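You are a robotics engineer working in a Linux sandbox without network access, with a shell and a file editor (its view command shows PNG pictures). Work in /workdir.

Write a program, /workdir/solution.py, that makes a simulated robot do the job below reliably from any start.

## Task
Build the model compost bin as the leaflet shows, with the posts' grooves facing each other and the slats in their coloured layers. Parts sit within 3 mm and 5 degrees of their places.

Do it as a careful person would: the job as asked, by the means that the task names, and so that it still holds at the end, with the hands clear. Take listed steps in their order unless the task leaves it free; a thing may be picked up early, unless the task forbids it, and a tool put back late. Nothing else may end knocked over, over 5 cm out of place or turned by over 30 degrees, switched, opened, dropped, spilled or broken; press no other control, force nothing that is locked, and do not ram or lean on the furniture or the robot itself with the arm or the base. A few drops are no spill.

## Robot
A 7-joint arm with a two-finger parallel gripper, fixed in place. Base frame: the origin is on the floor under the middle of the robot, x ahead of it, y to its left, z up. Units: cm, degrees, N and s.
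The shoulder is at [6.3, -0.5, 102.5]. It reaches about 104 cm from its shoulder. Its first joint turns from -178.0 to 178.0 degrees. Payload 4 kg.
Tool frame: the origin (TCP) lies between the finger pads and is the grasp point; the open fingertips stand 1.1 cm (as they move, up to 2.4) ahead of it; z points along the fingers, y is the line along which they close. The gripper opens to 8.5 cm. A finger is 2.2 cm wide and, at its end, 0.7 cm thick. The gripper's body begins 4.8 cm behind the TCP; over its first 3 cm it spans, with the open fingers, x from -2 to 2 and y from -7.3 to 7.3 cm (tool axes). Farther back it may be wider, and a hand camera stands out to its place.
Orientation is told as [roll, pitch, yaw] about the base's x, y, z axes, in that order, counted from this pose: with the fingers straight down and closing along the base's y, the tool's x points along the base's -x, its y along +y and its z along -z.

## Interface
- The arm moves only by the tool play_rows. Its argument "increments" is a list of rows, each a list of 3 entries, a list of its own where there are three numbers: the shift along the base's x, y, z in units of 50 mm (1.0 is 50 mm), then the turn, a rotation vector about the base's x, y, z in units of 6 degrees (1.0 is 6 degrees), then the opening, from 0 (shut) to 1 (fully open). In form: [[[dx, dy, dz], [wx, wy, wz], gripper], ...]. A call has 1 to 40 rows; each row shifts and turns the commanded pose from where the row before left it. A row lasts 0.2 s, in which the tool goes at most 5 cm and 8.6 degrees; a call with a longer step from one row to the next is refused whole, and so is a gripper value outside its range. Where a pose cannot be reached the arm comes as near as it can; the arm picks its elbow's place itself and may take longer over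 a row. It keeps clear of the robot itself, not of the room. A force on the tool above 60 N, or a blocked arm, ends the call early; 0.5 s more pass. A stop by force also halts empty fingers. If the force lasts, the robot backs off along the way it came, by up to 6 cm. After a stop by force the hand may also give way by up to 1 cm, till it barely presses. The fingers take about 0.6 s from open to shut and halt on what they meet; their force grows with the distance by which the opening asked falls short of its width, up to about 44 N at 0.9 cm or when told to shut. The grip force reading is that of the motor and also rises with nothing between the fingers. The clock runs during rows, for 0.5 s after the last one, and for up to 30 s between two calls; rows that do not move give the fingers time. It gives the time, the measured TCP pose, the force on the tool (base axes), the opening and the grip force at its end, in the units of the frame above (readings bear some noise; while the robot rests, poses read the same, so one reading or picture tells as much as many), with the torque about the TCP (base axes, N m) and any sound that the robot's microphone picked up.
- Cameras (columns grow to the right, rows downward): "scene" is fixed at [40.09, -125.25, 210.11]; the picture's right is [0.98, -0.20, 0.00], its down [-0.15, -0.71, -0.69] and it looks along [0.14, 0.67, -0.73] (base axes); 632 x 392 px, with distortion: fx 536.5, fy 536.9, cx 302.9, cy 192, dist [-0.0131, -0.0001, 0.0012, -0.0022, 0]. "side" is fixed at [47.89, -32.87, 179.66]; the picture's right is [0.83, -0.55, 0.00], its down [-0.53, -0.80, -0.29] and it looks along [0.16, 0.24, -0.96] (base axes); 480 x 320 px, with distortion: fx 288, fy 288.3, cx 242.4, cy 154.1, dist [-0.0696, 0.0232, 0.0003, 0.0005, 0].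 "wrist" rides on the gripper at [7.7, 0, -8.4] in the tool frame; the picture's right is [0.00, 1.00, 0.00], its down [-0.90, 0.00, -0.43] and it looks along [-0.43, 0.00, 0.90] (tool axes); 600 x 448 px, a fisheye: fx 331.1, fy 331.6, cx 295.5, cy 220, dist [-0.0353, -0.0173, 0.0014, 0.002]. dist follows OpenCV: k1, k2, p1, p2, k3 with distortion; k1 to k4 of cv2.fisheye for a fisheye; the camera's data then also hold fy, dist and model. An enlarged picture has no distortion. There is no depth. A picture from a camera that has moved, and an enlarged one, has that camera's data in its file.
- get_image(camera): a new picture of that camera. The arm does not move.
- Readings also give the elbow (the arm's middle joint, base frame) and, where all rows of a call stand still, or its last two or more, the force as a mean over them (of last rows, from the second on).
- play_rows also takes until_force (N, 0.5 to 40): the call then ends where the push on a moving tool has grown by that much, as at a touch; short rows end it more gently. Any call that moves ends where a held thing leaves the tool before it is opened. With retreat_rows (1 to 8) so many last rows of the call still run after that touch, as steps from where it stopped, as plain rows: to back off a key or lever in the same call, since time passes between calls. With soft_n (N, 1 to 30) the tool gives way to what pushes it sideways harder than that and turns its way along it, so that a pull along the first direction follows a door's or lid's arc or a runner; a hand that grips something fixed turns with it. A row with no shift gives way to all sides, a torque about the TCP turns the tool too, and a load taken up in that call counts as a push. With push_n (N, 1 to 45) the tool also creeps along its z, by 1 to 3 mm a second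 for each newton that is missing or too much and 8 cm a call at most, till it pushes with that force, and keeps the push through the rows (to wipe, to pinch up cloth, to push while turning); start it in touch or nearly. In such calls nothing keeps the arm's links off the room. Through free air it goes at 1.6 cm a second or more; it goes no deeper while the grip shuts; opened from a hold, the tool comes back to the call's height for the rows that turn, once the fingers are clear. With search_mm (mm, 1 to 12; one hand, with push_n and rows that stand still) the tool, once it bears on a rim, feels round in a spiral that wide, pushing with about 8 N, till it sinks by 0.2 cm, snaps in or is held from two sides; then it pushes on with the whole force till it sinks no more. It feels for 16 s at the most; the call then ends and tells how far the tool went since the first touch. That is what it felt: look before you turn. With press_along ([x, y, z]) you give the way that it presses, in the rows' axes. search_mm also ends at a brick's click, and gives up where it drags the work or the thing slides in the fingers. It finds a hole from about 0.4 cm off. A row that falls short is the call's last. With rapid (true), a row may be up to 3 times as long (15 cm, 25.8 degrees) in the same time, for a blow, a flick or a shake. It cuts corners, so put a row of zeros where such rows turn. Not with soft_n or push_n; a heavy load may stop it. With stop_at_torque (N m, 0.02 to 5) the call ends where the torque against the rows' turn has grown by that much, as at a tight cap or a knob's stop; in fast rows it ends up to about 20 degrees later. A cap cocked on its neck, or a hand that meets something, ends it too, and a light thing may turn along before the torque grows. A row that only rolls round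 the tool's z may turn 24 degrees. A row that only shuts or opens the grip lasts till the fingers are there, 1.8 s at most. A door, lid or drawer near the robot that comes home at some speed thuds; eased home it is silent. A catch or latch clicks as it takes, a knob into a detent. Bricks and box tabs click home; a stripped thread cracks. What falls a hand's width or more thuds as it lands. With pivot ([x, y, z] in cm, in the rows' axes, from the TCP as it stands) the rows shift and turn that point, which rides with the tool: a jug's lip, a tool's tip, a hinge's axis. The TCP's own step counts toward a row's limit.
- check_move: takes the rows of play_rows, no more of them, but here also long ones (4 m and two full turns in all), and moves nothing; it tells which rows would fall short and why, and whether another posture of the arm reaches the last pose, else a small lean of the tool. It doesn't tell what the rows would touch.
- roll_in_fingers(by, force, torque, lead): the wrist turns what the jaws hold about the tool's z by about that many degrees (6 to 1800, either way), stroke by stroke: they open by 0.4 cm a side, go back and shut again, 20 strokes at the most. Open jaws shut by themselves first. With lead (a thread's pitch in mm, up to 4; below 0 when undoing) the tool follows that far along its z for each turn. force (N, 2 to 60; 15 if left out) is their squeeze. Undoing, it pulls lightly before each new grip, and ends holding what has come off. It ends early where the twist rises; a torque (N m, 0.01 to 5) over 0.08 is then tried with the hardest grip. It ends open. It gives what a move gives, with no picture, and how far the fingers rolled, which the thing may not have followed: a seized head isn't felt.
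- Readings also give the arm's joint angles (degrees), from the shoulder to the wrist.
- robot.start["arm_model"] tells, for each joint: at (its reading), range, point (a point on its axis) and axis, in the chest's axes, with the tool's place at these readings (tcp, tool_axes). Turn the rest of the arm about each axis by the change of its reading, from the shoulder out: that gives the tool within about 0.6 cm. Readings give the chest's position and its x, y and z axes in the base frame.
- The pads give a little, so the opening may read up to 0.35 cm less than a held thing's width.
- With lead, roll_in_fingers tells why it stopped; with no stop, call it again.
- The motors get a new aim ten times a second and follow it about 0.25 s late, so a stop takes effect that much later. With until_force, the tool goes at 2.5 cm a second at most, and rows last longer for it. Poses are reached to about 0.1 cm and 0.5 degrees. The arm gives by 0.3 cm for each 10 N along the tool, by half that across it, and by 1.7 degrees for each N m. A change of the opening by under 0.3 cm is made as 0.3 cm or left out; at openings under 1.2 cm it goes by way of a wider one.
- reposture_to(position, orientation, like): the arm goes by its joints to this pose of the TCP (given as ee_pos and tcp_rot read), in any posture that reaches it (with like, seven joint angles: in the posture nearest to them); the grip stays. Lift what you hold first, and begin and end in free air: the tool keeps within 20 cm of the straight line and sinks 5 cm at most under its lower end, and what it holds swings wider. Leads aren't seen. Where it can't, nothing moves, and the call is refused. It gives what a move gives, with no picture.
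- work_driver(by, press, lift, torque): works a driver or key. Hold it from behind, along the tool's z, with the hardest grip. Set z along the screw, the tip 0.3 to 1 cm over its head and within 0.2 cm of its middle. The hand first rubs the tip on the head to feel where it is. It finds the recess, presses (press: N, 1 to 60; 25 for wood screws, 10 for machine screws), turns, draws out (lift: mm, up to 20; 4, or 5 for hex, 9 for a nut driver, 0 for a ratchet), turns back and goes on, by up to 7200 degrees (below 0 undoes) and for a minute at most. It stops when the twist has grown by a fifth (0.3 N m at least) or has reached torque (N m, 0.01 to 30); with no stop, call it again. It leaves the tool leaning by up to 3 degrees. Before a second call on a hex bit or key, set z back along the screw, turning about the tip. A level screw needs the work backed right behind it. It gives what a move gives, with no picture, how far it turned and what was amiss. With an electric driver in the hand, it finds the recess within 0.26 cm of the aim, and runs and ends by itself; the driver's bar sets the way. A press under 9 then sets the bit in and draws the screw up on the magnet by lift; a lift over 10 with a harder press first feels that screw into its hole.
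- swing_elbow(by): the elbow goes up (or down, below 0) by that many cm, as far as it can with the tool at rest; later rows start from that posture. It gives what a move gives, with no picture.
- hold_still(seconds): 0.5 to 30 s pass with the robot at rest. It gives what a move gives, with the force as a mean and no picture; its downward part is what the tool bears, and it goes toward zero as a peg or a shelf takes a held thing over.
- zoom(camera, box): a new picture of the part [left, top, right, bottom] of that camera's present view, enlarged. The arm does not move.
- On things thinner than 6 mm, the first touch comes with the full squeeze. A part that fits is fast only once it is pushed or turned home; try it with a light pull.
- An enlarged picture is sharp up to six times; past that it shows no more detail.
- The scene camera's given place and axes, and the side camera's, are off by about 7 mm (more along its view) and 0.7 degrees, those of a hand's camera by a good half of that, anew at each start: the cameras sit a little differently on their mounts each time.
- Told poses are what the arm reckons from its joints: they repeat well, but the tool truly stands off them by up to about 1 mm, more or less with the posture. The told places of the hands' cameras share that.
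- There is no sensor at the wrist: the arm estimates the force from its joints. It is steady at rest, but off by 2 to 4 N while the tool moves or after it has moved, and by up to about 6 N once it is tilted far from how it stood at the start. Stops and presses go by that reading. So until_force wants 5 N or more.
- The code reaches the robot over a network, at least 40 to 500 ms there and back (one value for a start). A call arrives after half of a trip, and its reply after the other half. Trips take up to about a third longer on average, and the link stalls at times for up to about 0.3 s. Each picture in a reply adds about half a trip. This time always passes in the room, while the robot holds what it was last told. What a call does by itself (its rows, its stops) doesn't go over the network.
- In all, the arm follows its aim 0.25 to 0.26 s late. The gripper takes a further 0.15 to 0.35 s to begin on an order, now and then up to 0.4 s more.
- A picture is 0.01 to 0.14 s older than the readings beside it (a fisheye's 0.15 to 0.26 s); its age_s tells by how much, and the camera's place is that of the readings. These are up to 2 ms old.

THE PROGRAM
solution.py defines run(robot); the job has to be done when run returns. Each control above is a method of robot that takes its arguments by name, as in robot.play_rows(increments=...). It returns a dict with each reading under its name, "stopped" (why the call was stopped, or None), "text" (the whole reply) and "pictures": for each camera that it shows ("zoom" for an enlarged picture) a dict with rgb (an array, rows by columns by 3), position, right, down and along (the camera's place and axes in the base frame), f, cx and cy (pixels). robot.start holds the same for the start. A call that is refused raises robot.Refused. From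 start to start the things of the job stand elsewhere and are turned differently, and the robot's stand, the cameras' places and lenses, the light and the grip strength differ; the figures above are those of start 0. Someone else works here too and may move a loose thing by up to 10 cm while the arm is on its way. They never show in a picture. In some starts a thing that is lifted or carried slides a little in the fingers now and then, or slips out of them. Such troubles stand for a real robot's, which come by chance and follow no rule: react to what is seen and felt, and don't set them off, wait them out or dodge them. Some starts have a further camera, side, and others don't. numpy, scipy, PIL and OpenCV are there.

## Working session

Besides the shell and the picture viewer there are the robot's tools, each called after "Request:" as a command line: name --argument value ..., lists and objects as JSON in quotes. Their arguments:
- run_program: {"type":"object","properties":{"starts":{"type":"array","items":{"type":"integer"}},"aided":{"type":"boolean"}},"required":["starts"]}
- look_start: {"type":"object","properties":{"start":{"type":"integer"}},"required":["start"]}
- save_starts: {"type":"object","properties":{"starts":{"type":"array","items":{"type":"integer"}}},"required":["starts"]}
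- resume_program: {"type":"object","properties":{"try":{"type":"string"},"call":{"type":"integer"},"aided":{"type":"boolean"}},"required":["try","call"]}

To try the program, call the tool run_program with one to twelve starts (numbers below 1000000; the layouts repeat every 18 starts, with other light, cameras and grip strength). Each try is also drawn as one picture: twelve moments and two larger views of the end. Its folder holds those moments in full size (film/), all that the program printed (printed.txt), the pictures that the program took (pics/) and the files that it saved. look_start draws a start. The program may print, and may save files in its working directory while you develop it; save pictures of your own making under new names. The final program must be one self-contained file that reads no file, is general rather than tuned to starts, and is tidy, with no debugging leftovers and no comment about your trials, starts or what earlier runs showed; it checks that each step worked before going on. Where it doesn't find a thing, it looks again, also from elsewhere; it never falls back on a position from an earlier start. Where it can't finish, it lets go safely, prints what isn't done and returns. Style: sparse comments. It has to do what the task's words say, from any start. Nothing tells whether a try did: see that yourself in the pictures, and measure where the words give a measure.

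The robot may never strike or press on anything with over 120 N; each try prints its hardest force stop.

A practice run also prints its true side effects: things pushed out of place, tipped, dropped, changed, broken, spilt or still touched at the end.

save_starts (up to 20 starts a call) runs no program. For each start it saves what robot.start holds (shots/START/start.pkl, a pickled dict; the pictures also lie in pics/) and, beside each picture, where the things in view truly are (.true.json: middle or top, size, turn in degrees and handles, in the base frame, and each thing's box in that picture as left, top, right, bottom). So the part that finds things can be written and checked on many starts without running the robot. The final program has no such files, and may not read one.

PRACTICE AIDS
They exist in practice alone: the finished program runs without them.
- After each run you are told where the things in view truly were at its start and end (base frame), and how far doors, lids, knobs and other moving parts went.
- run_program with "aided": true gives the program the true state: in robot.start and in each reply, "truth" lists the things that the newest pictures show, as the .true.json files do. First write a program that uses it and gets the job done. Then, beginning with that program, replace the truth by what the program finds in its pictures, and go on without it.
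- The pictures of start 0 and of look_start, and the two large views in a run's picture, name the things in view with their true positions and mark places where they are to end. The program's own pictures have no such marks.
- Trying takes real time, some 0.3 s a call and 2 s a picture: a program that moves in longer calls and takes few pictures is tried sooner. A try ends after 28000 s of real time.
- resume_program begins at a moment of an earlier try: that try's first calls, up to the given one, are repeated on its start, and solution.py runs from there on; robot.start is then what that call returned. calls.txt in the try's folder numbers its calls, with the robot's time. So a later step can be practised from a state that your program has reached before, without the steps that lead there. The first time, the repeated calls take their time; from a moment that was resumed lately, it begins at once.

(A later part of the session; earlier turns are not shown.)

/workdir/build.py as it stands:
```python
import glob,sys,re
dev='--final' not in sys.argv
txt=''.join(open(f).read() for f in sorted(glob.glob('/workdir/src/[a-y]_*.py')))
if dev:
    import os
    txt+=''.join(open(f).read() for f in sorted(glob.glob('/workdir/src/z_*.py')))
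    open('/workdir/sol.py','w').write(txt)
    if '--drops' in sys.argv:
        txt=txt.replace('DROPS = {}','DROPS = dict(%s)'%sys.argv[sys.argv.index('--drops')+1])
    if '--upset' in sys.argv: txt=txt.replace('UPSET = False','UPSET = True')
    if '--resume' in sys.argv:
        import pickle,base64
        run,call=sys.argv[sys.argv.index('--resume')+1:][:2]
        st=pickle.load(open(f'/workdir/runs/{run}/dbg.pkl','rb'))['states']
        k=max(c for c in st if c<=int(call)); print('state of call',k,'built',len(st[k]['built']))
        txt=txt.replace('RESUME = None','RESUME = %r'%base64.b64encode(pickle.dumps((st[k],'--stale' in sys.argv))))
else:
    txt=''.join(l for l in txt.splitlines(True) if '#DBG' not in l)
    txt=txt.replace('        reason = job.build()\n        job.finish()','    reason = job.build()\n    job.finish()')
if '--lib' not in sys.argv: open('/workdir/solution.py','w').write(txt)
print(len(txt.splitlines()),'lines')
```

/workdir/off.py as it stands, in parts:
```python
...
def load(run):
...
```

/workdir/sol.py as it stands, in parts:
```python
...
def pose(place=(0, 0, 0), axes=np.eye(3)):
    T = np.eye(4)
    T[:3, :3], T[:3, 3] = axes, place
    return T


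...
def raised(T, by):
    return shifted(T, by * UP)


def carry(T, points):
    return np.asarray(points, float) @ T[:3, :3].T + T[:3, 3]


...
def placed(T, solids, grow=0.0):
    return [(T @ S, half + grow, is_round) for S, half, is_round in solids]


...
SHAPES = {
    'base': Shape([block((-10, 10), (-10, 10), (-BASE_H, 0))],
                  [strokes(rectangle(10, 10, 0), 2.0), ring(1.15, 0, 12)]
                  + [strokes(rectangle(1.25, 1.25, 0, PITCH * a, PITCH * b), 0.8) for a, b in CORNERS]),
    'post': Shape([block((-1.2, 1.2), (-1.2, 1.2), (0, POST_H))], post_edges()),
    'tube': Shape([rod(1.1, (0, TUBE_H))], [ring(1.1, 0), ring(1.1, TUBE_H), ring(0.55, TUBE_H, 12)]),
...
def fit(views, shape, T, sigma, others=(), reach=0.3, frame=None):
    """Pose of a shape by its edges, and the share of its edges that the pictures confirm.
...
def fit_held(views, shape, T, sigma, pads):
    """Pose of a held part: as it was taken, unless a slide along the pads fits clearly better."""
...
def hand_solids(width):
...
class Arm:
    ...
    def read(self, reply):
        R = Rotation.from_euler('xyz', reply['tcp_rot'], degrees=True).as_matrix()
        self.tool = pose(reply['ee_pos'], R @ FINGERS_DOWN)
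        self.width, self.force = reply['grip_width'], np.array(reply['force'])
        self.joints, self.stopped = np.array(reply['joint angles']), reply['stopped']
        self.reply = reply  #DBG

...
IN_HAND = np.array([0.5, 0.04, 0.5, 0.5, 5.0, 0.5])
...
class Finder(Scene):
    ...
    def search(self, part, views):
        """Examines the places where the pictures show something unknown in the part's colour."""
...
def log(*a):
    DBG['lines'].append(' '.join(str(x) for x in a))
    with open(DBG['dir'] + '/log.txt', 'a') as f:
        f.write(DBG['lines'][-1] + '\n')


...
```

```bash
cd /workdir && grep  "upset\|squared\|lowered\|TROUBLE\|adopted\|truth - found\|^==\|!!" runs/024_start75/log.txt | sed -E 's/ +/ /g; s/\{.*yaw/yaw/; s/stopped in row ([0-9]+): the force on the tool changed by.*/row \1 touch/' | cut -c1-150 
```

```text
== ('slat', 3, 0) brown slat [73.59 11.03 76.06] z0 cost 1.0 leans 15 15 w 0.6 [-1.37 0. 4.07] t 397.8 real 3 call 1
 truth - prior [-0.03 -0.02 0.02] truth - found [-0.02 0.01 0.04] yaw': 91.0, 'tilt': 0, 'foot_top_z': [96.8, 100.1]}
 upset 0.03 -0.06 -3.2
 !! t 444.1 row 9 touch
 squared [ 0.05 -0.03 0.05] [-0.4 0.4 1.8]
 truth - prior [ 0.04 0.06 -0.05] truth - found [ 0. 0.07 -0.06] yaw': 91.0, 'tilt': 1, 'foot_top_z': [87.8, 91.1]}
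 lowered to -0.09 (0, 0)
 adopted ('slat', 3, 0) 0.09 [ 0.05 -0. 0.07 -0.01 -0. 0.15]
== ('slat', 1, 0) brown slat [68.6 11.03 76.05] z0 cost 1.0 leans 15 15 w 0.6 [-1.37 0. 4.07] t 473.1 real 63 call 36
 truth - prior [-0.04 0.07 0.05] truth - found [-0.01 0.1 0.09] yaw': 91.0, 'tilt': 0, 'foot_top_z': [88.3, 91.5]}
 upset 0.22 -0.15 -2.0
 !! t 517.3 row 10 touch
 squared [ 0.07 -0.03 0.27] [0.8 0.4 2.6]
 truth - prior [-0.12 0.06 -0.11] truth - found [ 0.06 0.07 -0.07] yaw': 91.0, 'tilt': 0, 'foot_top_z': [87.8, 91.1]}
 lowered to -0.15 (0, 0)
 adopted ('slat', 1, 0) 0.11 [ 0.06 -0. 0.06 -0.02 -0. -0.37]
== ('slat', 2, 0) brown slat [53.57 11.03 76.02] z0 cost 1.5 leans -15 -15 w 0.6 [ 1.37 -0. 4.07] t 551.3 real 133 call 72
 truth - prior [ 0.04 -0.01 -0.02] truth - found [ 0.1 -0.02 -0.01] yaw': -180.0, 'tilt': 0, 'foot_top_z': [96.9, 100.1]}
 upset 0.06 -0.26 0.9
 !! t 590.1 row 9 touch
 squared [ 0.15 -0.01 0.3 ] [-0.4 0.2 2.6]
 truth - prior [-0.11 0.01 -0. ] truth - found [ 0.07 0.02 -0.05] yaw': -179.0, 'tilt': 1, 'foot_top_z': [87.8, 91.1]}
 lowered to -0.07 (0, 0)
 adopted ('slat', 2, 0) 0.05 [ 0. -0.02 0.05 -0. -0. 0.01]
== ('slat', 0, 0) brown slat [48.54 11.03 76. ] z0 cost 1.5 leans 15 15 w 0.6 [ 1.37 -0. 4.07] t 624.3 real 204 call 107
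 truth - prior [-0.03 -0. 0.23] truth - found [-0.04 -0.02 0.07] yaw': 1.0, 'tilt': 2, 'foot_top_z': [87.9, 91.4]}
 upset 0.16 -0.26 -1.0
 !! t 667.0 row 9 touch
 squared [ 0.27 -0.04 0.47] [-0.7 0.8 1.8]
 truth - prior [-0.05 -0.03 -0.07] truth - found [-0.29 -0. -0.14] yaw': 1.0, 'tilt': 0, 'foot_top_z': [88.0, 91.2]}
 lowered to 9.54 (0, 0)
 truth - prior [-0.33 -0. -0.17] truth - found [-0.06 0.02 -0.3 ] yaw': 1.0, 'tilt': 0, 'foot_top_z': [89.8, 93.0]}
 truth - prior [-0.03 0.06 -0.25] truth - found [-0.04 0.04 -0.26] yaw': 1.0, 'tilt': 5, 'foot_top_z': [88.2, 92.4]}
 upset 0.18 -0.18 -0.6
 !! t 690.6 row 11 touch
 squared [ 0.38 -0.07 0.02] [-0.3 1.2 1.8]
 truth - prior [-0.27 0. -0.12] truth - found [-0.03 0.01 -0.01] yaw': 1.0, 'tilt': 0, 'foot_top_z': [87.9, 91.1]}
 lowered to -0.12 (0, 0)
 adopted ('slat', 0, 0) 0.06 [-0. -0.05 0.02 -0. 0.05 0.08]
== ('slat', 1, 1) green slat [63.57 26.7 76.05] z0 cost 0.9 leans 15 15 w 0.6 [-1.37 0. 4.07] t 719.5 real 300 call 155
 truth - prior [-0.03 -0.03 0.07] truth - found [-0.01 -0.05 0.07] yaw': -89.0, 'tilt': 0, 'foot_top_z': [88.4, 91.6]}
 upset -0.01 0.21 -0.3
TROUBLE the slat found no rest on its posts t 756.5 call 171 [ 64.63 -10.91 90.12]
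 truth - prior [ 0.02 -0. -0.18] truth - found [ 0.02 -0.01 -0.03] yaw': -90.0, 'tilt': 0, 'foot_top_z': [88.5, 91.8]}
== rest z0 [68.6 11.03] green slat [63.55 26.73 76.03] z0 cost 9.1 leans 15 16 w 0.6 [-1.31 0.03 4.27] t 760.9 real 344 call 174
 truth - prior [-0.07 -0.04 -0.01] truth - found [-0.09 -0.05 -0. ] yaw': -90.0, 'tilt': 0, 'foot_top_z': [77.8, 81.1]}
 upset 0.13 -0.36 -4.0
 !! t 780.9 row 8 touch
 lowered to 0.63 (0, 0)
 truth - prior [-0.12 -0.03 0.35] truth - found [-0.11 0. 0.14] yaw': -90.0, 'tilt': 4, 'foot_top_z': [78.3, 82.3]}
 truth - prior [-0.03 -0. 0.04] truth - found [-0.03 -0.01 0.04] yaw': -90.0, 'tilt': 1, 'foot_top_z': [77.6, 80.9]}
 upset 0.02 0.11 3.0
 !! t 792.1 row 8 touch
 lowered to 0.76 (0, 0)
 truth - prior [-0.25 -0.1 0.39] truth - found [-0.17 -0.08 0.59] yaw': -90.0, 'tilt': 4, 'foot_top_z': [78.2, 82.2]}
 truth - prior [-0.18 -0.02 0.6 ] truth - found [-0.07 -0.06 0.03] yaw': -90.0, 'tilt': 8, 'foot_top_z': [76.3, 81.1]}
 upset 0.00 -0.20 1.6
 lowered to 0.21 (1, 0)
 keep green slat 0.81 gap -0.50 [68.61 10.93 76.03] [-0. 1. 0.] [-0.01 -0. 1. ] truth - found [-0.11 -0.03 -0.03] yaw': -90.0, 'tilt': 0, 'foot_top_z'
== ('slat', 3, 1) green slat [68.61 10.93 76.03] z1 cost 0.9 leans 15 15 w 0.6 [ 1.37 -0. 4.07] t 832.6 real 416 call 211
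 truth - prior [-0. 0.05 0. ] truth - found [0.02 0.06 0.01] yaw': -90.0, 'tilt': 0, 'foot_top_z': [96.8, 100.0]}
 upset 0.09 0.16 3.6
 !! t 877.4 row 9 touch
 squared [0.01 0.04 0.2 ] [-0.2 0.7 3.2]
 truth - prior [-0.13 0.05 -0.12] truth - found [ 0.02 0.08 -0.07] yaw': -90.0, 'tilt': 0, 'foot_top_z': [87.8, 91.1]}
 lowered to -0.12 (0, 0)
 adopted ('slat', 3, 1) 0.11 [ 0.03 -0.01 0.08 -0.12 -0. 0.13]
== ('slat', 1, 1) green slat [58.57 26.68 76.06] z0 cost 0.9 leans 15 15 w 0.6 [-1.37 0. 4.07] t 902.7 real 476 call 244
 truth - prior [-0.1 0.05 0.62] truth - found [-0. 0.08 0.06] yaw': 91.0, 'tilt': 2, 'foot_top_z': [87.4, 91.2]}
 upset 0.22 0.15 1.6
 !! t 948.3 row 10 touch
 squared [ 0.18 -0.06 0.03] [0.8 0.1 4.2]
 truth - prior [-0.21 0.03 -0.12] truth - found [ 0.12 0. -0.02] yaw': 91.0, 'tilt': 1, 'foot_top_z': [87.9, 91.3]}
 lowered to -0.13 (0, 0)
 adopted ('slat', 1, 1) 0.12 [ 0.01 -0. 0.11 -0.04 -0. 0.16]
== ('slat', 0, 1) green slat [63.59 11.02 76.07] z0 cost 1.1 leans 15 15 w 0.6 [-1.37 0. 4.07] t 975.0 real 536 call 278
 truth - prior [-0.03 0.02 0.03] truth - found [-0.09 0.01 0. ] yaw': -179.0, 'tilt': 0, 'foot_top_z': [88.3, 91.5]}
 upset 0.10 0.27 -1.6
 !! t 1019.7 row 11 touch
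 squared [ 0.16 -0.13 -0.22] [-0.4 0.4 2.1]
 truth - prior [-0.27 -0.02 -0.12] truth - found [-0.07 -0.04 -0.06] yaw': -180.0, 'tilt': 0, 'foot_top_z': [87.9, 91.1]}
 lowered to -0.11 (0, 0)
 adopted ('slat', 0, 1) 0.09 [-0. 0.03 0.08 0.08 0.01 -0.09]
== ('slat', 2, 1) green slat [53.52 26.7 76.01] z0 cost 1.2 leans 10 10 w 0.6 [ 2.25 -0. 4.1 ] t 1041.3 real 595 call 308
 !! t 1070.2 stopped in row 6: the held thing left the tool; the commanded pose is now the measured one ['stopped in row 6: the held thing left the to
TROUBLE a part slipped out of the fingers t 1070.2 call 320 [54. 22.48 81.28]
 keep green slat 0.83 gap -0.63 [53.24 26.29 76.43] [ 0.01 1. -0.06] [-0.25 0.06 0.97] truth - found [-0.14 0.01 -0.03] yaw': -91.0, 'tilt': 14, 'foot
== ('slat', 2, 1) green slat [53.24 26.29 76.43] z15 cost 4.2 leans 17 5 w 0.6 [ 2.62 -0. 4.11] t 1117.0 real 645 call 344
 truth - prior [-0.05 0.01 0.01] truth - found [-0.07 0.04 0. ] yaw': 1.0, 'tilt': 0, 'foot_top_z': [90.8, 94.0]}
 upset 0.05 0.04 -0.6
 !! t 1159.5 row 10 touch
 squared [0.21 0.04 0.01] [0.5 1.6 1.7]
 truth - prior [-0.09 0.06 -0.05] truth - found [-0.05 0.03 -0.03] yaw': 1.0, 'tilt': 0, 'foot_top_z': [88.0, 91.2]}
 lowered to -0.11 (0, 0)
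 adopted ('slat', 2, 1) 0.12 [ 0. 0.04 0.1 0. -0.02 -0.27]
== ('slat', 0, 2) yellow slat [73.55 26.72 76.06] z0 cost 0.6 leans 10 10 w 0.6 [-0.25 0. 4.1 ] t 1183.0 real 696 call 374
 truth - prior [-0.13 0. 0.1 ] truth - found [-0.1 0. 0. ] yaw': 180.0, 'tilt': 0, 'foot_top_z': [88.2, 91.4]}
 upset -0.25 0.03 -0.6
 !! t 1223.4 row 10 touch
 squared [ 0.12 -0.1 -0.06] [0.4 0.7 1.4]
 truth - prior [ 0.13 0. -0.04] truth - found [-0.11 0.02 -0.07] yaw': 180.0, 'tilt': 0, 'foot_top_z': [87.8, 91.1]}
 lowered to -0.07 (0, 0)
 adopted ('slat', 0, 2) 0.14 [ 0. -0.08 0.1 -0. -0.06 -0.08]
== ('slat', 1, 2) yellow slat [68.57 26.72 76. ] z0 cost 0.1 leans 0 0 w 0.6 [0. 0. 3.82] t 1245.8 real 747 call 405
 truth - prior [-0.13 -0.03 0.01] truth - found [-0.09 -0.02 0.01] yaw': -89.0, 'tilt': 0, 'foot_top_z': [93.8, 97.0]}
 upset -0.09 0.39 -2.2
TROUBLE the slat found no rest on its posts t 1281.1 call 421 [64.57 -9.56 89.71]
 truth - prior [ 0.1 -0.02 -0.36] truth - found [-0.02 -0.06 0.03] yaw': -90.0, 'tilt': 1, 'foot_top_z': [88.6, 92.0]}
== rest z0 [63.59 11.02] yellow slat [68.72 26.72 76.04] z0 cost 8.1 leans 3 2 w 0.6 [0.04 0.04 3.82] t 1285.5 real 780 call 424
 truth - prior [ 0.03 0.03 -0. ] truth - found [ 0.06 0.1 -0.02] yaw': 90.0, 'tilt': 1, 'foot_top_z': [77.6, 81.0]}
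 upset 0.03 -0.37 1.5
 lowered to 0.31 (0, 0)
 keep yellow slat 0.94 gap -0.52 [63.72 10.96 76.01] [0. 1. 0.] [-0.02 -0. 1. ] truth - found [-0.12 0.04 -0.01] yaw': 90.0, 'tilt': 0, 'foot_top_z': 
== ('slat', 1, 2) yellow slat [63.72 10.96 76.01] z1 cost 0.1 leans 1 0 w 0.6 [0. 0. 3.82] t 1336.2 real 817 call 449
 truth - prior [-0. -0.01 0.07] truth - found [0.02 0.03 0.05] yaw': 91.0, 'tilt': 0, 'foot_top_z': [93.9, 97.1]}
 upset 0.21 -0.17 -1.8
 !! t 1373.4 row 11 touch
 squared [ 0.32 -0.06 0.19] [0.9 0.9 1.6]
 truth - prior [-0.08 0.07 -0.05] truth - found [ 0.07 0.03 -0.03] yaw': 91.0, 'tilt': 0, 'foot_top_z': [87.9, 91.1]}
 lowered to -0.12 (0, 0)
 adopted ('slat', 1, 2) 0.12 [ 0.03 -0. 0.11 -0.05 -0. -0.04]
== ('slat', 3, 2) yellow slat [58.58 11.05 76. ] z0 cost 0.1 leans 0 0 w 0.6 [0. 0. 3.82] t 1391.6 real 858 call 477
 truth - prior [-0.09 0.02 0.01] truth - found [-0.01 -0.03 0.08] yaw': 91.0, 'tilt': 0, 'foot_top_z': [93.8, 97.0]}
 upset 0.04 0.21 0.5
 !! t 1427.3 row 10 touch
 squared [ 0.08 -0.04 -0.11] [0.6 0.8 1.4]
 truth - prior [-0.06 -0.06 -0.03] truth - found [-0.05 -0.02 -0.01] yaw': 90.0, 'tilt': 0, 'foot_top_z': [87.9, 91.1]}
 lowered to -0.10 (0, 0)
 adopted ('slat', 3, 2) 0.16 [-0.02 -0.01 0.13 -0.25 -0. 0.1 ]
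== ('slat', 2, 2) yellow slat [48.54 26.69 76.01] z0 cost 0.1 leans 0 0 w 0.6 [0. 0. 3.82] t 1445.6 real 905 call 506
 !! t 1462.5 stopped in row 8: the held thing left the tool; the commanded pose is now the measured one ['stopped in row 8: the held thing left the to
TROUBLE a part slipped out of the fingers t 1462.5 call 514 [48.59 26.2 81.7 ]
 keep yellow slat 0.92 gap -0.54 [48.51 26.7 76.06] [ 0. 1. -0.01] [-0.18 0.01 0.98] truth - found [-0.11 0. -0.06] yaw': -90.0, 'tilt': 10, 'foot_top
== ('slat', 2, 2) yellow slat [48.51 26.7 76.06] z10 cost 1.8 leans 10 0 w 0.6 [0. 0. 4.12] t 1489.4 real 939 call 526
 truth - prior [-0.04 0.06 0.44] truth - found [0. 0.07 0.28] yaw': 1.0, 'tilt': 1, 'foot_top_z': [90.4, 93.7]}
 upset -0.12 -0.15 -3.7
 !! t 1529.7 row 9 touch
 squared [0.19 0.04 0.41] [0.5 0.6 2.3]
 truth - prior [ 0.17 0.04 -0.03] truth - found [-0.06 0.03 -0.03] yaw': 1.0, 'tilt': 0, 'foot_top_z': [87.9, 91.1]}
 lowered to -0.15 (0, 0)
 adopted ('slat', 2, 2) 0.12 [ 0. -0.01 0.11 -0. -0.03 0.01]
== ('lid',) lid [ 61.05 -44.59 76.89] z0 cost 0.2 leans 0 0 w 4.4 [0. 0. 3.33] t 1552.9 real 993 call 557
 lowered to -0.04 (0, 0)
 adopted ('lid',) 0.08 [-0.02 -0.02 -0.04 0.04 -0.11 0.19]
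== ('thermometer',) thermometer [ 63.15 -29.16 77.1 ] z92 cost 6.5 leans -20 72 w 3.6 [-1.22 0. 1.7 ] t 1617.8 real 1054 call 589
 lowered to -0.02 (0, 0)
 adopted ('thermometer',) 0.09 [-0.02 0.04 -0.06 0.17 -0.09 0.01]
```

```bash
cd /workdir && cat t_gr6.py off.py && sed -n 60,199p src/b_vision.py
```

```text
from off import *
import os,sys,time
sol.log=lambda *a:None
def old(views, shape, T, sigma, pads):
    return fit_held(views, shape, T, sigma, pads)
def new(views, shape, T, sigma, pads, cap=0.1, R=39):
    firm = fit(views, shape, T, sigma * [0.3, 1, 0.2, 1, 0.1, 1], (), 0.15, pads)
    if firm[1] > 0.95:
        return firm
    plane = pads[:3, [0, 2]].T
    def merit(found):
        change = np.r_[difference(np.eye(4), inv(pads) @ found[0] @ inv(T) @ pads)] / sigma
        return found[1] - cap * np.log1p(0.01 * norm(change[[0, 2, 4]]) ** 2 / cap)
    best = firm[0], firm[1]
    pivots = lambda angles: [pads @ turned(ry(a)) @ inv(pads) @ T for a in angles]
    near, far = pivots(np.arange(-18, 18.1, 1.5)), pivots(np.r_[19.5:R:1.5, -19.5:-R:-1.5])
    sunk = [shifted(S, 2.4 * plane[1]) for S in near]
    guesses = [T] + [S for around, span in ((near, 0.5), (near, 1.4), (far, 0.7), (sunk, 1.2))
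                     for S in scan(views, shape, around, span, span / 16, (), 3, plane)]
    slid = max((fit(views, shape, S, sigma, (), 0.15, pads) for S in guesses), key=merit)
    if slid[1] < 0.7:
        slid = max([slid] + [fit(views, shape, S, sigma * [1, 3, 1, 6, 1, 6], (), 0.4, pads) for S in guesses], key=merit)
    return slid if merit(slid) > firm[1] + 0.05 else firm
def go(run):
    try: d=load(run)
    except Exception: return []
    out=[]
    for g in d.get('grips') or []:
        extra=(run,g['shot']+1) in EXTRA
        if not g.get('truth') and not extra: continue
        sh=SHAPES[g['kind']]; m=sh.middle
        if not extra:
            t=g['truth'][0]; c=np.array(t['centre'])
            if (g['kind']=='slat')!=('slat' in t['name']) or (g['kind']=='post')!=('post' in t['name']): continue
            def err(T):
                a=slant(T[:3,2]); return norm(c-carry(T,m)),min(abs(a-t['tilt']),abs(180-a-t['tilt']))
            e=err(g['T'])
            if e[0]<0.2 and e[1]<1.6 and err(g['found'])[0]<0.2: continue
        else:
            def err(T):
                ch=np.r_[difference(np.eye(4), inv(g['pads']) @ T @ inv(g['T']) @ g['pads'])]; return ch[2],ch[4]
            e=(0,0)
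        v=d['view'](g['shot']); v.hand=placed(v.tool,hand_solids(v.width))
        t0=time.time(); a=old([v],sh,g['T'],g['sigma'],g['pads']); t1=time.time(); b=new([v],sh,g['T'],g['sigma'],g['pads']); t2=time.time()
        out.append('%s %d %s%s prior %.2f %.0f | old %.2f: %.2f %.0f | new %.2f: %.2f %.0f  (%.0fs %.0fs)'%(run,g['shot'],g['kind'],' X' if extra else '',*e,a[1],*err(a[0]),b[1],*err(b[0]),t1-t0,t2-t1))
    return out
EXTRA={('022_start84',39),('022_start84',40),('022_start84',42),('022_start74',65),('022_start74',66),('022_start76',65)}
if __name__=='__main__':
    from multiprocessing import Pool
    for r in Pool(2).imap(go,[r for r in sorted(os.listdir('runs')) if r[:3] in('016','017','019','022')]):
        for l in r: print(l,flush=True)
from sol import *
import sol,glob,pickle,types
def load(run):
    d=pickle.load(open(f'/workdir/runs/{run}/dbg.pkl','rb'))
    files=[f for f in sorted(glob.glob(f'/workdir/runs/{run}/pics/*.png'),key=lambda f:int(f.split('/')[-1].split('_')[0])) if not f.split('/')[-1].startswith('000')]
    assert len(files)==len(d['shots']),(len(files),len(d['shots']))
    white=next(iter(d['states'].values()))['white'] if d['states'] else d.get('white')
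    def view(k):
        shot,tool,width=d['shots'][k][:3]
        v=View(dict(shot,rgb=cv2.imread(files[k])[:,:,::-1].copy()),d['mount'],placed(tool,hand_solids(width),0.1),white)
        v.tool=tool; v.width=width
        return v
    d['view']=view; d['files']=files; d['white']=white
    return d
def bare(d,survey=0):
    j=Job.__new__(Job); j.mount=d['mount']; j.camera=d['camera']; j.calibrated=True; j.white=d['white']
    j.base=None; j.fixtures=[]; j.loose=[]; j.built={}; j.held=j.grip=None; j.homes=[]; j.lost={}; j.unsure=False; j.failed_grasps=[]; j.rescues=3; j.slack=0.0
    j.arm=types.SimpleNamespace(reply=dict(time_s=0),width=0); j.robot=types.SimpleNamespace(last={})
    for kind,col,T in (d['surveys'][survey] if isinstance(survey,int) else survey):
        p=Part(kind,T,col)
        if kind=='base': j.base=p
        elif kind in('rack','tray','holder'): j.fixtures.append(p)
        else: j.loose.append(p)
    for part, board in itertools.product(j.loose, j.fixtures):
        if part.kind in RECESSES and part.upright and board.kind in FLAT and over(board, part.middle):
            j.homes.append((RECESSES[part.kind], board.kind, inv(board.T) @ raised(part.T, SLOT_DEPTH)))
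    return j
DBG['dir']='/workdir/view'
        return lines[keep & ~Solids(self.hand + list(others)).hide(self.eye, world.reshape(-1, 3)).reshape(-1, 2).any(1)]

    def match(self, lines, reach):
        """For each segment the picture edge near it: point, normal, contrast and weight."""
        uv = self.project(lines)
        along, middle = uv[:, 1] - uv[:, 0], uv.mean(1)
        normal = unit(along)[:, ::-1] * [1, -1]
        step = np.maximum(0.6, reach * self.scale(lines.mean(1)) / 8)
        ticks = np.arange(-14, 15)
        grid = (uv[:, 0, None, None] + along[:, None, None] * np.linspace(0.05, 0.95, 9)[:, None, None]
                + (normal * step[:, None])[:, None, None] * ticks[:, None])
        profile = self.sample(self.image, grid).mean(1)
        slope = norm(ndimage.gaussian_filter1d(profile, 1.5, axis=1, order=1), axis=2) * 2.2
        peak = (slope[:, 1:-1] >= slope[:, :-2]) & (slope[:, 1:-1] > slope[:, 2:])
        merit = peak * np.sqrt(slope[:, 1:-1]) * np.maximum(0, 1 - (ticks[1:-1] / 10) ** 2)
        i, k = np.arange(len(lines)), merit.argmax(1) + 1
        a, b, c = slope[i, k - 1], slope[i, k], slope[i, k + 1]
        offset = (ticks[k] + 0.5 * (a - c) / np.minimum(a - 2 * b + c, -1e-6)) * step
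        contrast = np.where(merit.max(1) > 0, b, 0)
        apart = middle[:, None] - middle[None]
        crowded = ((np.abs(normal @ normal.T) > 0.95) & (np.abs((apart * normal[:, None]).sum(2)) < 4)
                   & (np.abs((apart * unit(along)[:, None]).sum(2)) < 0.45 * norm(along, axis=1)[:, None])
                   & (norm(lines.mean(1)[:, None] - lines.mean(1), axis=2) > 0.25)).any(1)
        weight = np.clip((contrast - 2) / 6, 0, 1) * np.where(crowded, 0.2, 1.0)
        return middle + normal * np.where(contrast > 0, offset, 0)[:, None], normal, contrast, weight

    def misfit(self, lines, matches):
        """Distances (cm) of segments from the edges that they were matched to."""
        point, normal = matches[:2]
        return ((self.project(lines).mean(1) - point) * normal).sum(1) / self.scale(lines.mean(1))


def descend(residual, x, sigma, weight, noise, rounds=4):
    """Robust least squares with a prior of the given spread around zero; spread 0 fixes a value."""
    free = np.flatnonzero(sigma)
    x = np.array(x, float)
    for _ in range(rounds):
        r = residual(x)
        J = np.stack([(residual(x + 1e-3 * np.eye(len(x))[k]) - r) / 1e-3 for k in free], 1)
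        w = weight / (1 + (r / noise) ** 2) / (2 * noise) ** 2
        x[free] -= np.linalg.solve(J.T @ (J * w[:, None]) + np.diag(sigma[free] ** -2.0),
                                   J.T @ (w * r) + x[free] * sigma[free] ** -2.0)
    return x


def fit(views, shape, T, sigma, others=(), reach=0.3, frame=None):
    """Pose of a shape by its edges, and the share of its edges that the pictures confirm.

    `sigma` is the spread of the guess T along and about the axes of `frame`."""
    frame = pose(carry(T, shape.middle)) if frame is None else frame
    rest, x, sigma = inv(frame) @ T, np.zeros(6), np.array(sigma, float)
    finest = 2.5 / max(v.scale(frame[:3, 3]) for v in views)
    for window in [max(finest, reach / 2 ** k) for k in range(5)]:
        T = nudged(frame, x) @ rest
        seen = [(v, lines) for v in views for lines in [v.visible(shape, T, others)] if len(lines)]
        if sum(len(lines) for _, lines in seen) < 8:
            return T, 0.0
        matches = [v.match(carry(T, lines), window) for v, lines in seen]

        def residual(y):
            S = nudged(frame, y) @ rest
            return np.concatenate([v.misfit(carry(S, lines), m) for (v, lines), m in zip(seen, matches)])

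        x = descend(residual, x, sigma, np.concatenate([m[3] for m in matches]), window / 4)
    contrast = np.concatenate([m[2] for m in matches])
    close = np.abs(residual(x)) < np.concatenate([0.025 + 0.6 / v.scale(carry(T, l.mean(1))) for v, l in seen])
    return nudged(frame, x) @ rest, float(np.mean(close & (contrast > 3.5)))


def scan(views, shape, guesses, span, step, others=(), keep=3, plane=np.eye(3)[:2]):
    """The best few poses among the guesses, each shifted over a grid in a plane, judged by edges."""
    ticks = np.arange(-round(span / step), round(span / step) + 1) * step
    shifts = np.array(list(itertools.product(ticks, ticks))) @ plane
    found = []
    for T in guesses:
        total, count = np.zeros(len(shifts)), 10
        for v in views:
            lines = carry(T, v.visible(shape, T, others))
            if not len(lines):
                continue
            lines = lines[::1 + len(lines) // 90]
            uv, middle = v.project(lines), lines.mean(1)
            ny, nx = (unit(uv[:, 1] - uv[:, 0]) * [-1, 1]).T
            tensor = v.sample(v.gradients(0.6 * step * v.scale(middle[0])), v.project(middle + shifts[:, None]))
            across = (tensor * np.stack([nx * nx, 2 * nx * ny, ny * ny], 1)).sum(2)
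            energy = tensor[..., 0] + tensor[..., 2]
            total += ((2 * across - energy) / (energy + 60) * (energy / (energy + 1000) + 1) / 2).sum(1)
            count += len(lines)
        found.append((total.max() / count, shifted(T, shifts[total.argmax()])))
    return [T for _, T in sorted(found, key=lambda f: -f[0])[:keep]]


def fit_held(views, shape, T, sigma, pads):
    """Pose of a held part: as it was taken, unless a slide along the pads fits clearly better."""
    firm = fit(views, shape, T, sigma * [0.3, 1, 0.2, 1, 0.1, 1], (), 0.15, pads)
    if firm[1] > 0.95:
        return firm

    def pivoted(angles):
        return [pads @ turned(ry(a)) @ inv(pads) @ T for a in angles]

    def merit(found):
        change = np.r_[difference(np.eye(4), inv(pads) @ found[0] @ inv(T) @ pads)] / sigma
        return found[1] - 0.1 * np.log1p(0.1 * norm(change[::2]) ** 2)

    plane = pads[:3, [0, 2]].T
    near, far = pivoted(np.r_[-18:19:1.5]), pivoted(np.r_[19.5:39:1.5, -19.5:-39:-1.5])
    sunk = [shifted(S, 2.4 * plane[1]) for S in near]
    guesses = [T] + [S for around, span in ((near, 0.5), (near, 1.4), (far, 0.7), (sunk, 1.2))
                     for S in scan(views, shape, around, span, span / 16, (), 3, plane)]
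    slid = max((fit(views, shape, S, sigma, (), 0.15, pads) for S in guesses), key=merit)
    if slid[1] < 0.7:
        slid = max([slid] + [fit(views, shape, S, sigma * [1, 3, 1, 6, 1, 6], (), 0.4, pads) for S in guesses], key=merit)
    log('     tight %.2f loose %.2f' % (firm[1], slid[1]), np.r_[difference(np.eye(4), inv(pads) @ slid[0] @ inv(T) @ pads)])  #DBG
    return slid if merit(slid) > firm[1] + 0.05 else firm


def calibrate(views, base, mount, others=()):
    """Error of the camera's mount and pose of the base, from pictures of the base."""
    shape = SHAPES['base']
    flat = [2, 2, 1, 0.2, 0.2, 5]
    seen = []
    for v in views:
        guesses = [raised(base, h) @ turned(rz(a)) for a in range(-4, 5, 2) for h in (-2, -1, 0, 1, 2)]
        guesses = scan([v.remount(mount)], shape, guesses, 2.0, 0.15, others)
        T, share = max((fit([v], shape, S, [1, 1, 2, 2, 2, 3], others) for S in guesses), key=lambda f: f[1])
        if share > 0.6:
            lines = v.visible(shape, T, others)
            seen.append((v, lines, v.match(carry(T, lines), 0.1)))
    if len(seen) < 4:
        return None

    def residual(x):
        T = nudged(base, x[6:])
        return np.concatenate([v.remount(x[:6]).misfit(carry(T, lines), m) for v, lines, m in seen])

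    x = np.r_[mount, np.zeros(6)]
    for noise in (1.0, 0.3, 0.1, 0.04):
        x = descend(residual, x, np.array([1.0] * 6 + flat), np.concatenate([m[3] for *_, m in seen]), noise)
    return x[:6], nudged(base, x[6:]), float(np.median(np.abs(residual(x))))
```

```bash
cd /workdir && python build.py --lib >/dev/null && cat > t_lv.py <<'E'
from off import *
sol.log=lambda *a:None
import re
def go(run):
    d=load(run); out=[]
    lines=open(f'runs/{run}/log.txt').read().splitlines()
    shots=set()
    for i,l in enumerate(lines):
        if 'squared' in l:
            for m in lines[i:i+6]:
                r=re.search(r'grip .* shot (\d+)',m)
                if r: shots.add(int(r[1])-1); break
    for g in d['grips']:
        if g['shot'] not in shots or not g['truth']: continue
        sh=SHAPES['slat']; c=np.array(g['truth'][0]['centre']); pads=g['pads']
        v=d['view'](g['shot']); v.hand=placed(v.tool,hand_solids(v.width))
        row=[]
        for dz,sz,sp in ((0,0.03,0.3),(0.08,0.03,0.3),(0.08,0.1,0.3),(0.08,0.2,0.5),(0.05,0.1,0.5)):
            T=raised(g['T'],dz)
            f,s=max((fit([v],sh,T@pose([x,0,0]),[0.5,0.04,sz,0.5,sp,0.5],(),0.15,pose(pads[:3,3],T[:3,:3])) for x in sorted(np.r_[-0.75:0.8:0.15],key=abs)),key=lambda f:f[1])
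            row.append(((pads[:3,0]@(c-carry(f,sh.middle))),s))
        f,s=fit_held([v],sh,raised(g['T'],0.06),IN_HAND,pads); row.append((pads[:3,0]@(c-carry(f,sh.middle)),s))
        out.append(row); print(run,g['shot'],' '.join('%5.2f(%.2f)'%r for r in row),flush=True)
    return out
from multiprocessing import Pool
R=np.array(sum(Pool(2).map(go,['023_start74','024_start75']),[]))
print(np.sqrt((R[...,0]**2).mean(0)),np.abs(R[...,0]).max(0),R[...,0].mean(0),R[...,1].mean(0))
E
python t_lv.py
```

```text
multiprocessing.pool.RemoteTraceback: 
"""
Traceback (most recent call last):
  File "/workdir/t_lv.py", line 5, in go
    d=load(run); out=[]
  File "/workdir/off.py", line 6, in load
    assert len(files)==len(d['shots']),(len(files),len(d['shots']))
           ^^^^^^^^^^^^^^^^^^^^^^^^^^^
AssertionError: (130, 129)
"""

The above exception was the direct cause of the following exception:

Traceback (most recent call last):
  File "/workdir/t_lv.py", line 26, in <module>
    R=np.array(sum(Pool(2).map(go,['023_start74','024_start75']),[]))
                   ~~~~~~~~~~~^^^^^^^^^^^^^^^^^^^^^^^^^^^^^^^^^^
AssertionError: (130, 129)
```

```bash
cd /workdir && ls runs/023_start74/pics/*.png | head -5; ls runs/023_start74/pics/*.png | wc -l; sed -i "s/    assert len(files)==len(d\['shots'\]),(len(files),len(d\['shots'\]))/    files=files[len(files)-len(d['shots']):]/" off.py && python t_lv.py
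```

```text
runs/023_start74/pics/227_zoom.png
runs/023_start74/pics/228_wrist.png
runs/023_start74/pics/233_zoom.png
runs/023_start74/pics/242_zoom.png
runs/023_start74/pics/243_zoom.png
97
023_start74 5  0.04(0.85)  0.02(0.85)  0.02(0.85)  0.02(0.85)  0.02(0.85)  0.02(0.85)
024_start75 5  0.00(0.89) -0.01(0.79) -0.00(0.89) -0.00(0.89) -0.00(0.89) -0.00(0.89)
023_start74 11 -0.00(0.89) -0.02(0.89) -0.01(0.89) -0.01(0.89) -0.01(0.89) -0.01(0.89)
024_start75 11  0.06(0.93) -0.03(0.89) -0.02(0.89) -0.02(0.89) -0.02(0.89) -0.03(0.96)
023_start74 18  0.13(0.81)  0.11(0.78)  0.11(0.78)  0.11(0.78)  0.11(0.81)  0.10(0.78)
024_start75 18  0.07(0.81)  0.05(0.81)  0.06(0.81)  0.06(0.81)  0.06(0.81)  0.02(0.92)
023_start74 36 -0.07(0.74) -0.07(0.88) -0.07(0.88) -0.07(0.88) -0.07(0.88) -0.07(0.88)
024_start75 24 -0.29(0.78) -0.04(0.88) -0.04(0.88) -0.04(0.88) -0.04(0.88) -0.04(0.88)
024_start75 29 -0.03(0.90) -0.13(0.90) -0.13(0.90) -0.13(0.90) -0.13(0.90) -0.16(0.94)
023_start74 42  0.02(0.93) -0.09(0.89)  0.02(0.93)  0.03(0.93)  0.02(0.93) -0.08(0.89)
024_start75 52  0.02(0.79)  0.01(0.93)  0.01(0.93)  0.01(0.93)  0.01(0.93)  0.01(0.93)
023_start74 48  0.09(0.86) -0.01(0.90) -0.01(0.90) -0.01(0.90) -0.01(0.90) -0.01(0.90)
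023_start74 54 -0.03(0.96) -0.04(0.96) -0.04(0.96) -0.04(0.96) -0.04(0.96) -0.03(0.96)
024_start75 58  0.12(0.77)  0.03(0.88)  0.03(0.88)  0.02(0.88)  0.03(0.88)  0.03(0.88)
023_start74 60  0.07(0.90) -0.03(0.96) -0.03(0.96) -0.03(0.96) -0.02(0.96) -0.03(0.96)
024_start75 64 -0.07(0.97) -0.15(0.82) -0.08(0.97) -0.07(0.97) -0.08(0.97) -0.08(0.97)
023_start74 66 -0.12(0.89) -0.20(0.85) -0.23(0.85) -0.16(0.89) -0.16(0.89) -0.25(0.85)
023_start74 72  0.00(1.00) -0.01(1.00) -0.01(1.00) -0.01(1.00) -0.00(1.00) -0.01(1.00)
024_start75 79 -0.05(0.90) -0.05(0.90) -0.05(0.90) -0.05(0.90) -0.05(0.90) -0.05(0.90)
023_start74 78  0.05(0.86)  0.03(0.97)  0.03(0.97)  0.04(0.97)  0.04(0.97)  0.04(0.97)
024_start75 85 -0.11(0.93) -0.13(0.97) -0.13(0.97) -0.13(0.97) -0.13(0.97)  0.01(0.96)
023_start74 84 -0.02(0.88) -0.01(0.98) -0.01(0.90) -0.02(0.98) -0.02(0.98) -0.01(0.98)
024_start75 102  0.07(0.84)  0.06(0.95)  0.06(0.95)  0.06(0.95)  0.06(0.95)  0.06(0.95)
024_start75 108 -0.05(0.95) -0.09(0.95) -0.06(0.95) -0.06(0.95) -0.06(0.95) -0.06(0.95)
024_start75 118 -0.06(0.83) -0.07(0.95) -0.07(0.95) -0.07(0.95) -0.07(0.95) -0.07(0.95)
[0.09 0.08 0.07 0.07 0.07 0.07] [0.29 0.2  0.23 0.16 0.16 0.25] [-0.01 -0.03 -0.03 -0.02 -0.02 -0.03] [0.87 0.9  0.91 0.91 0.92 0.92]
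```

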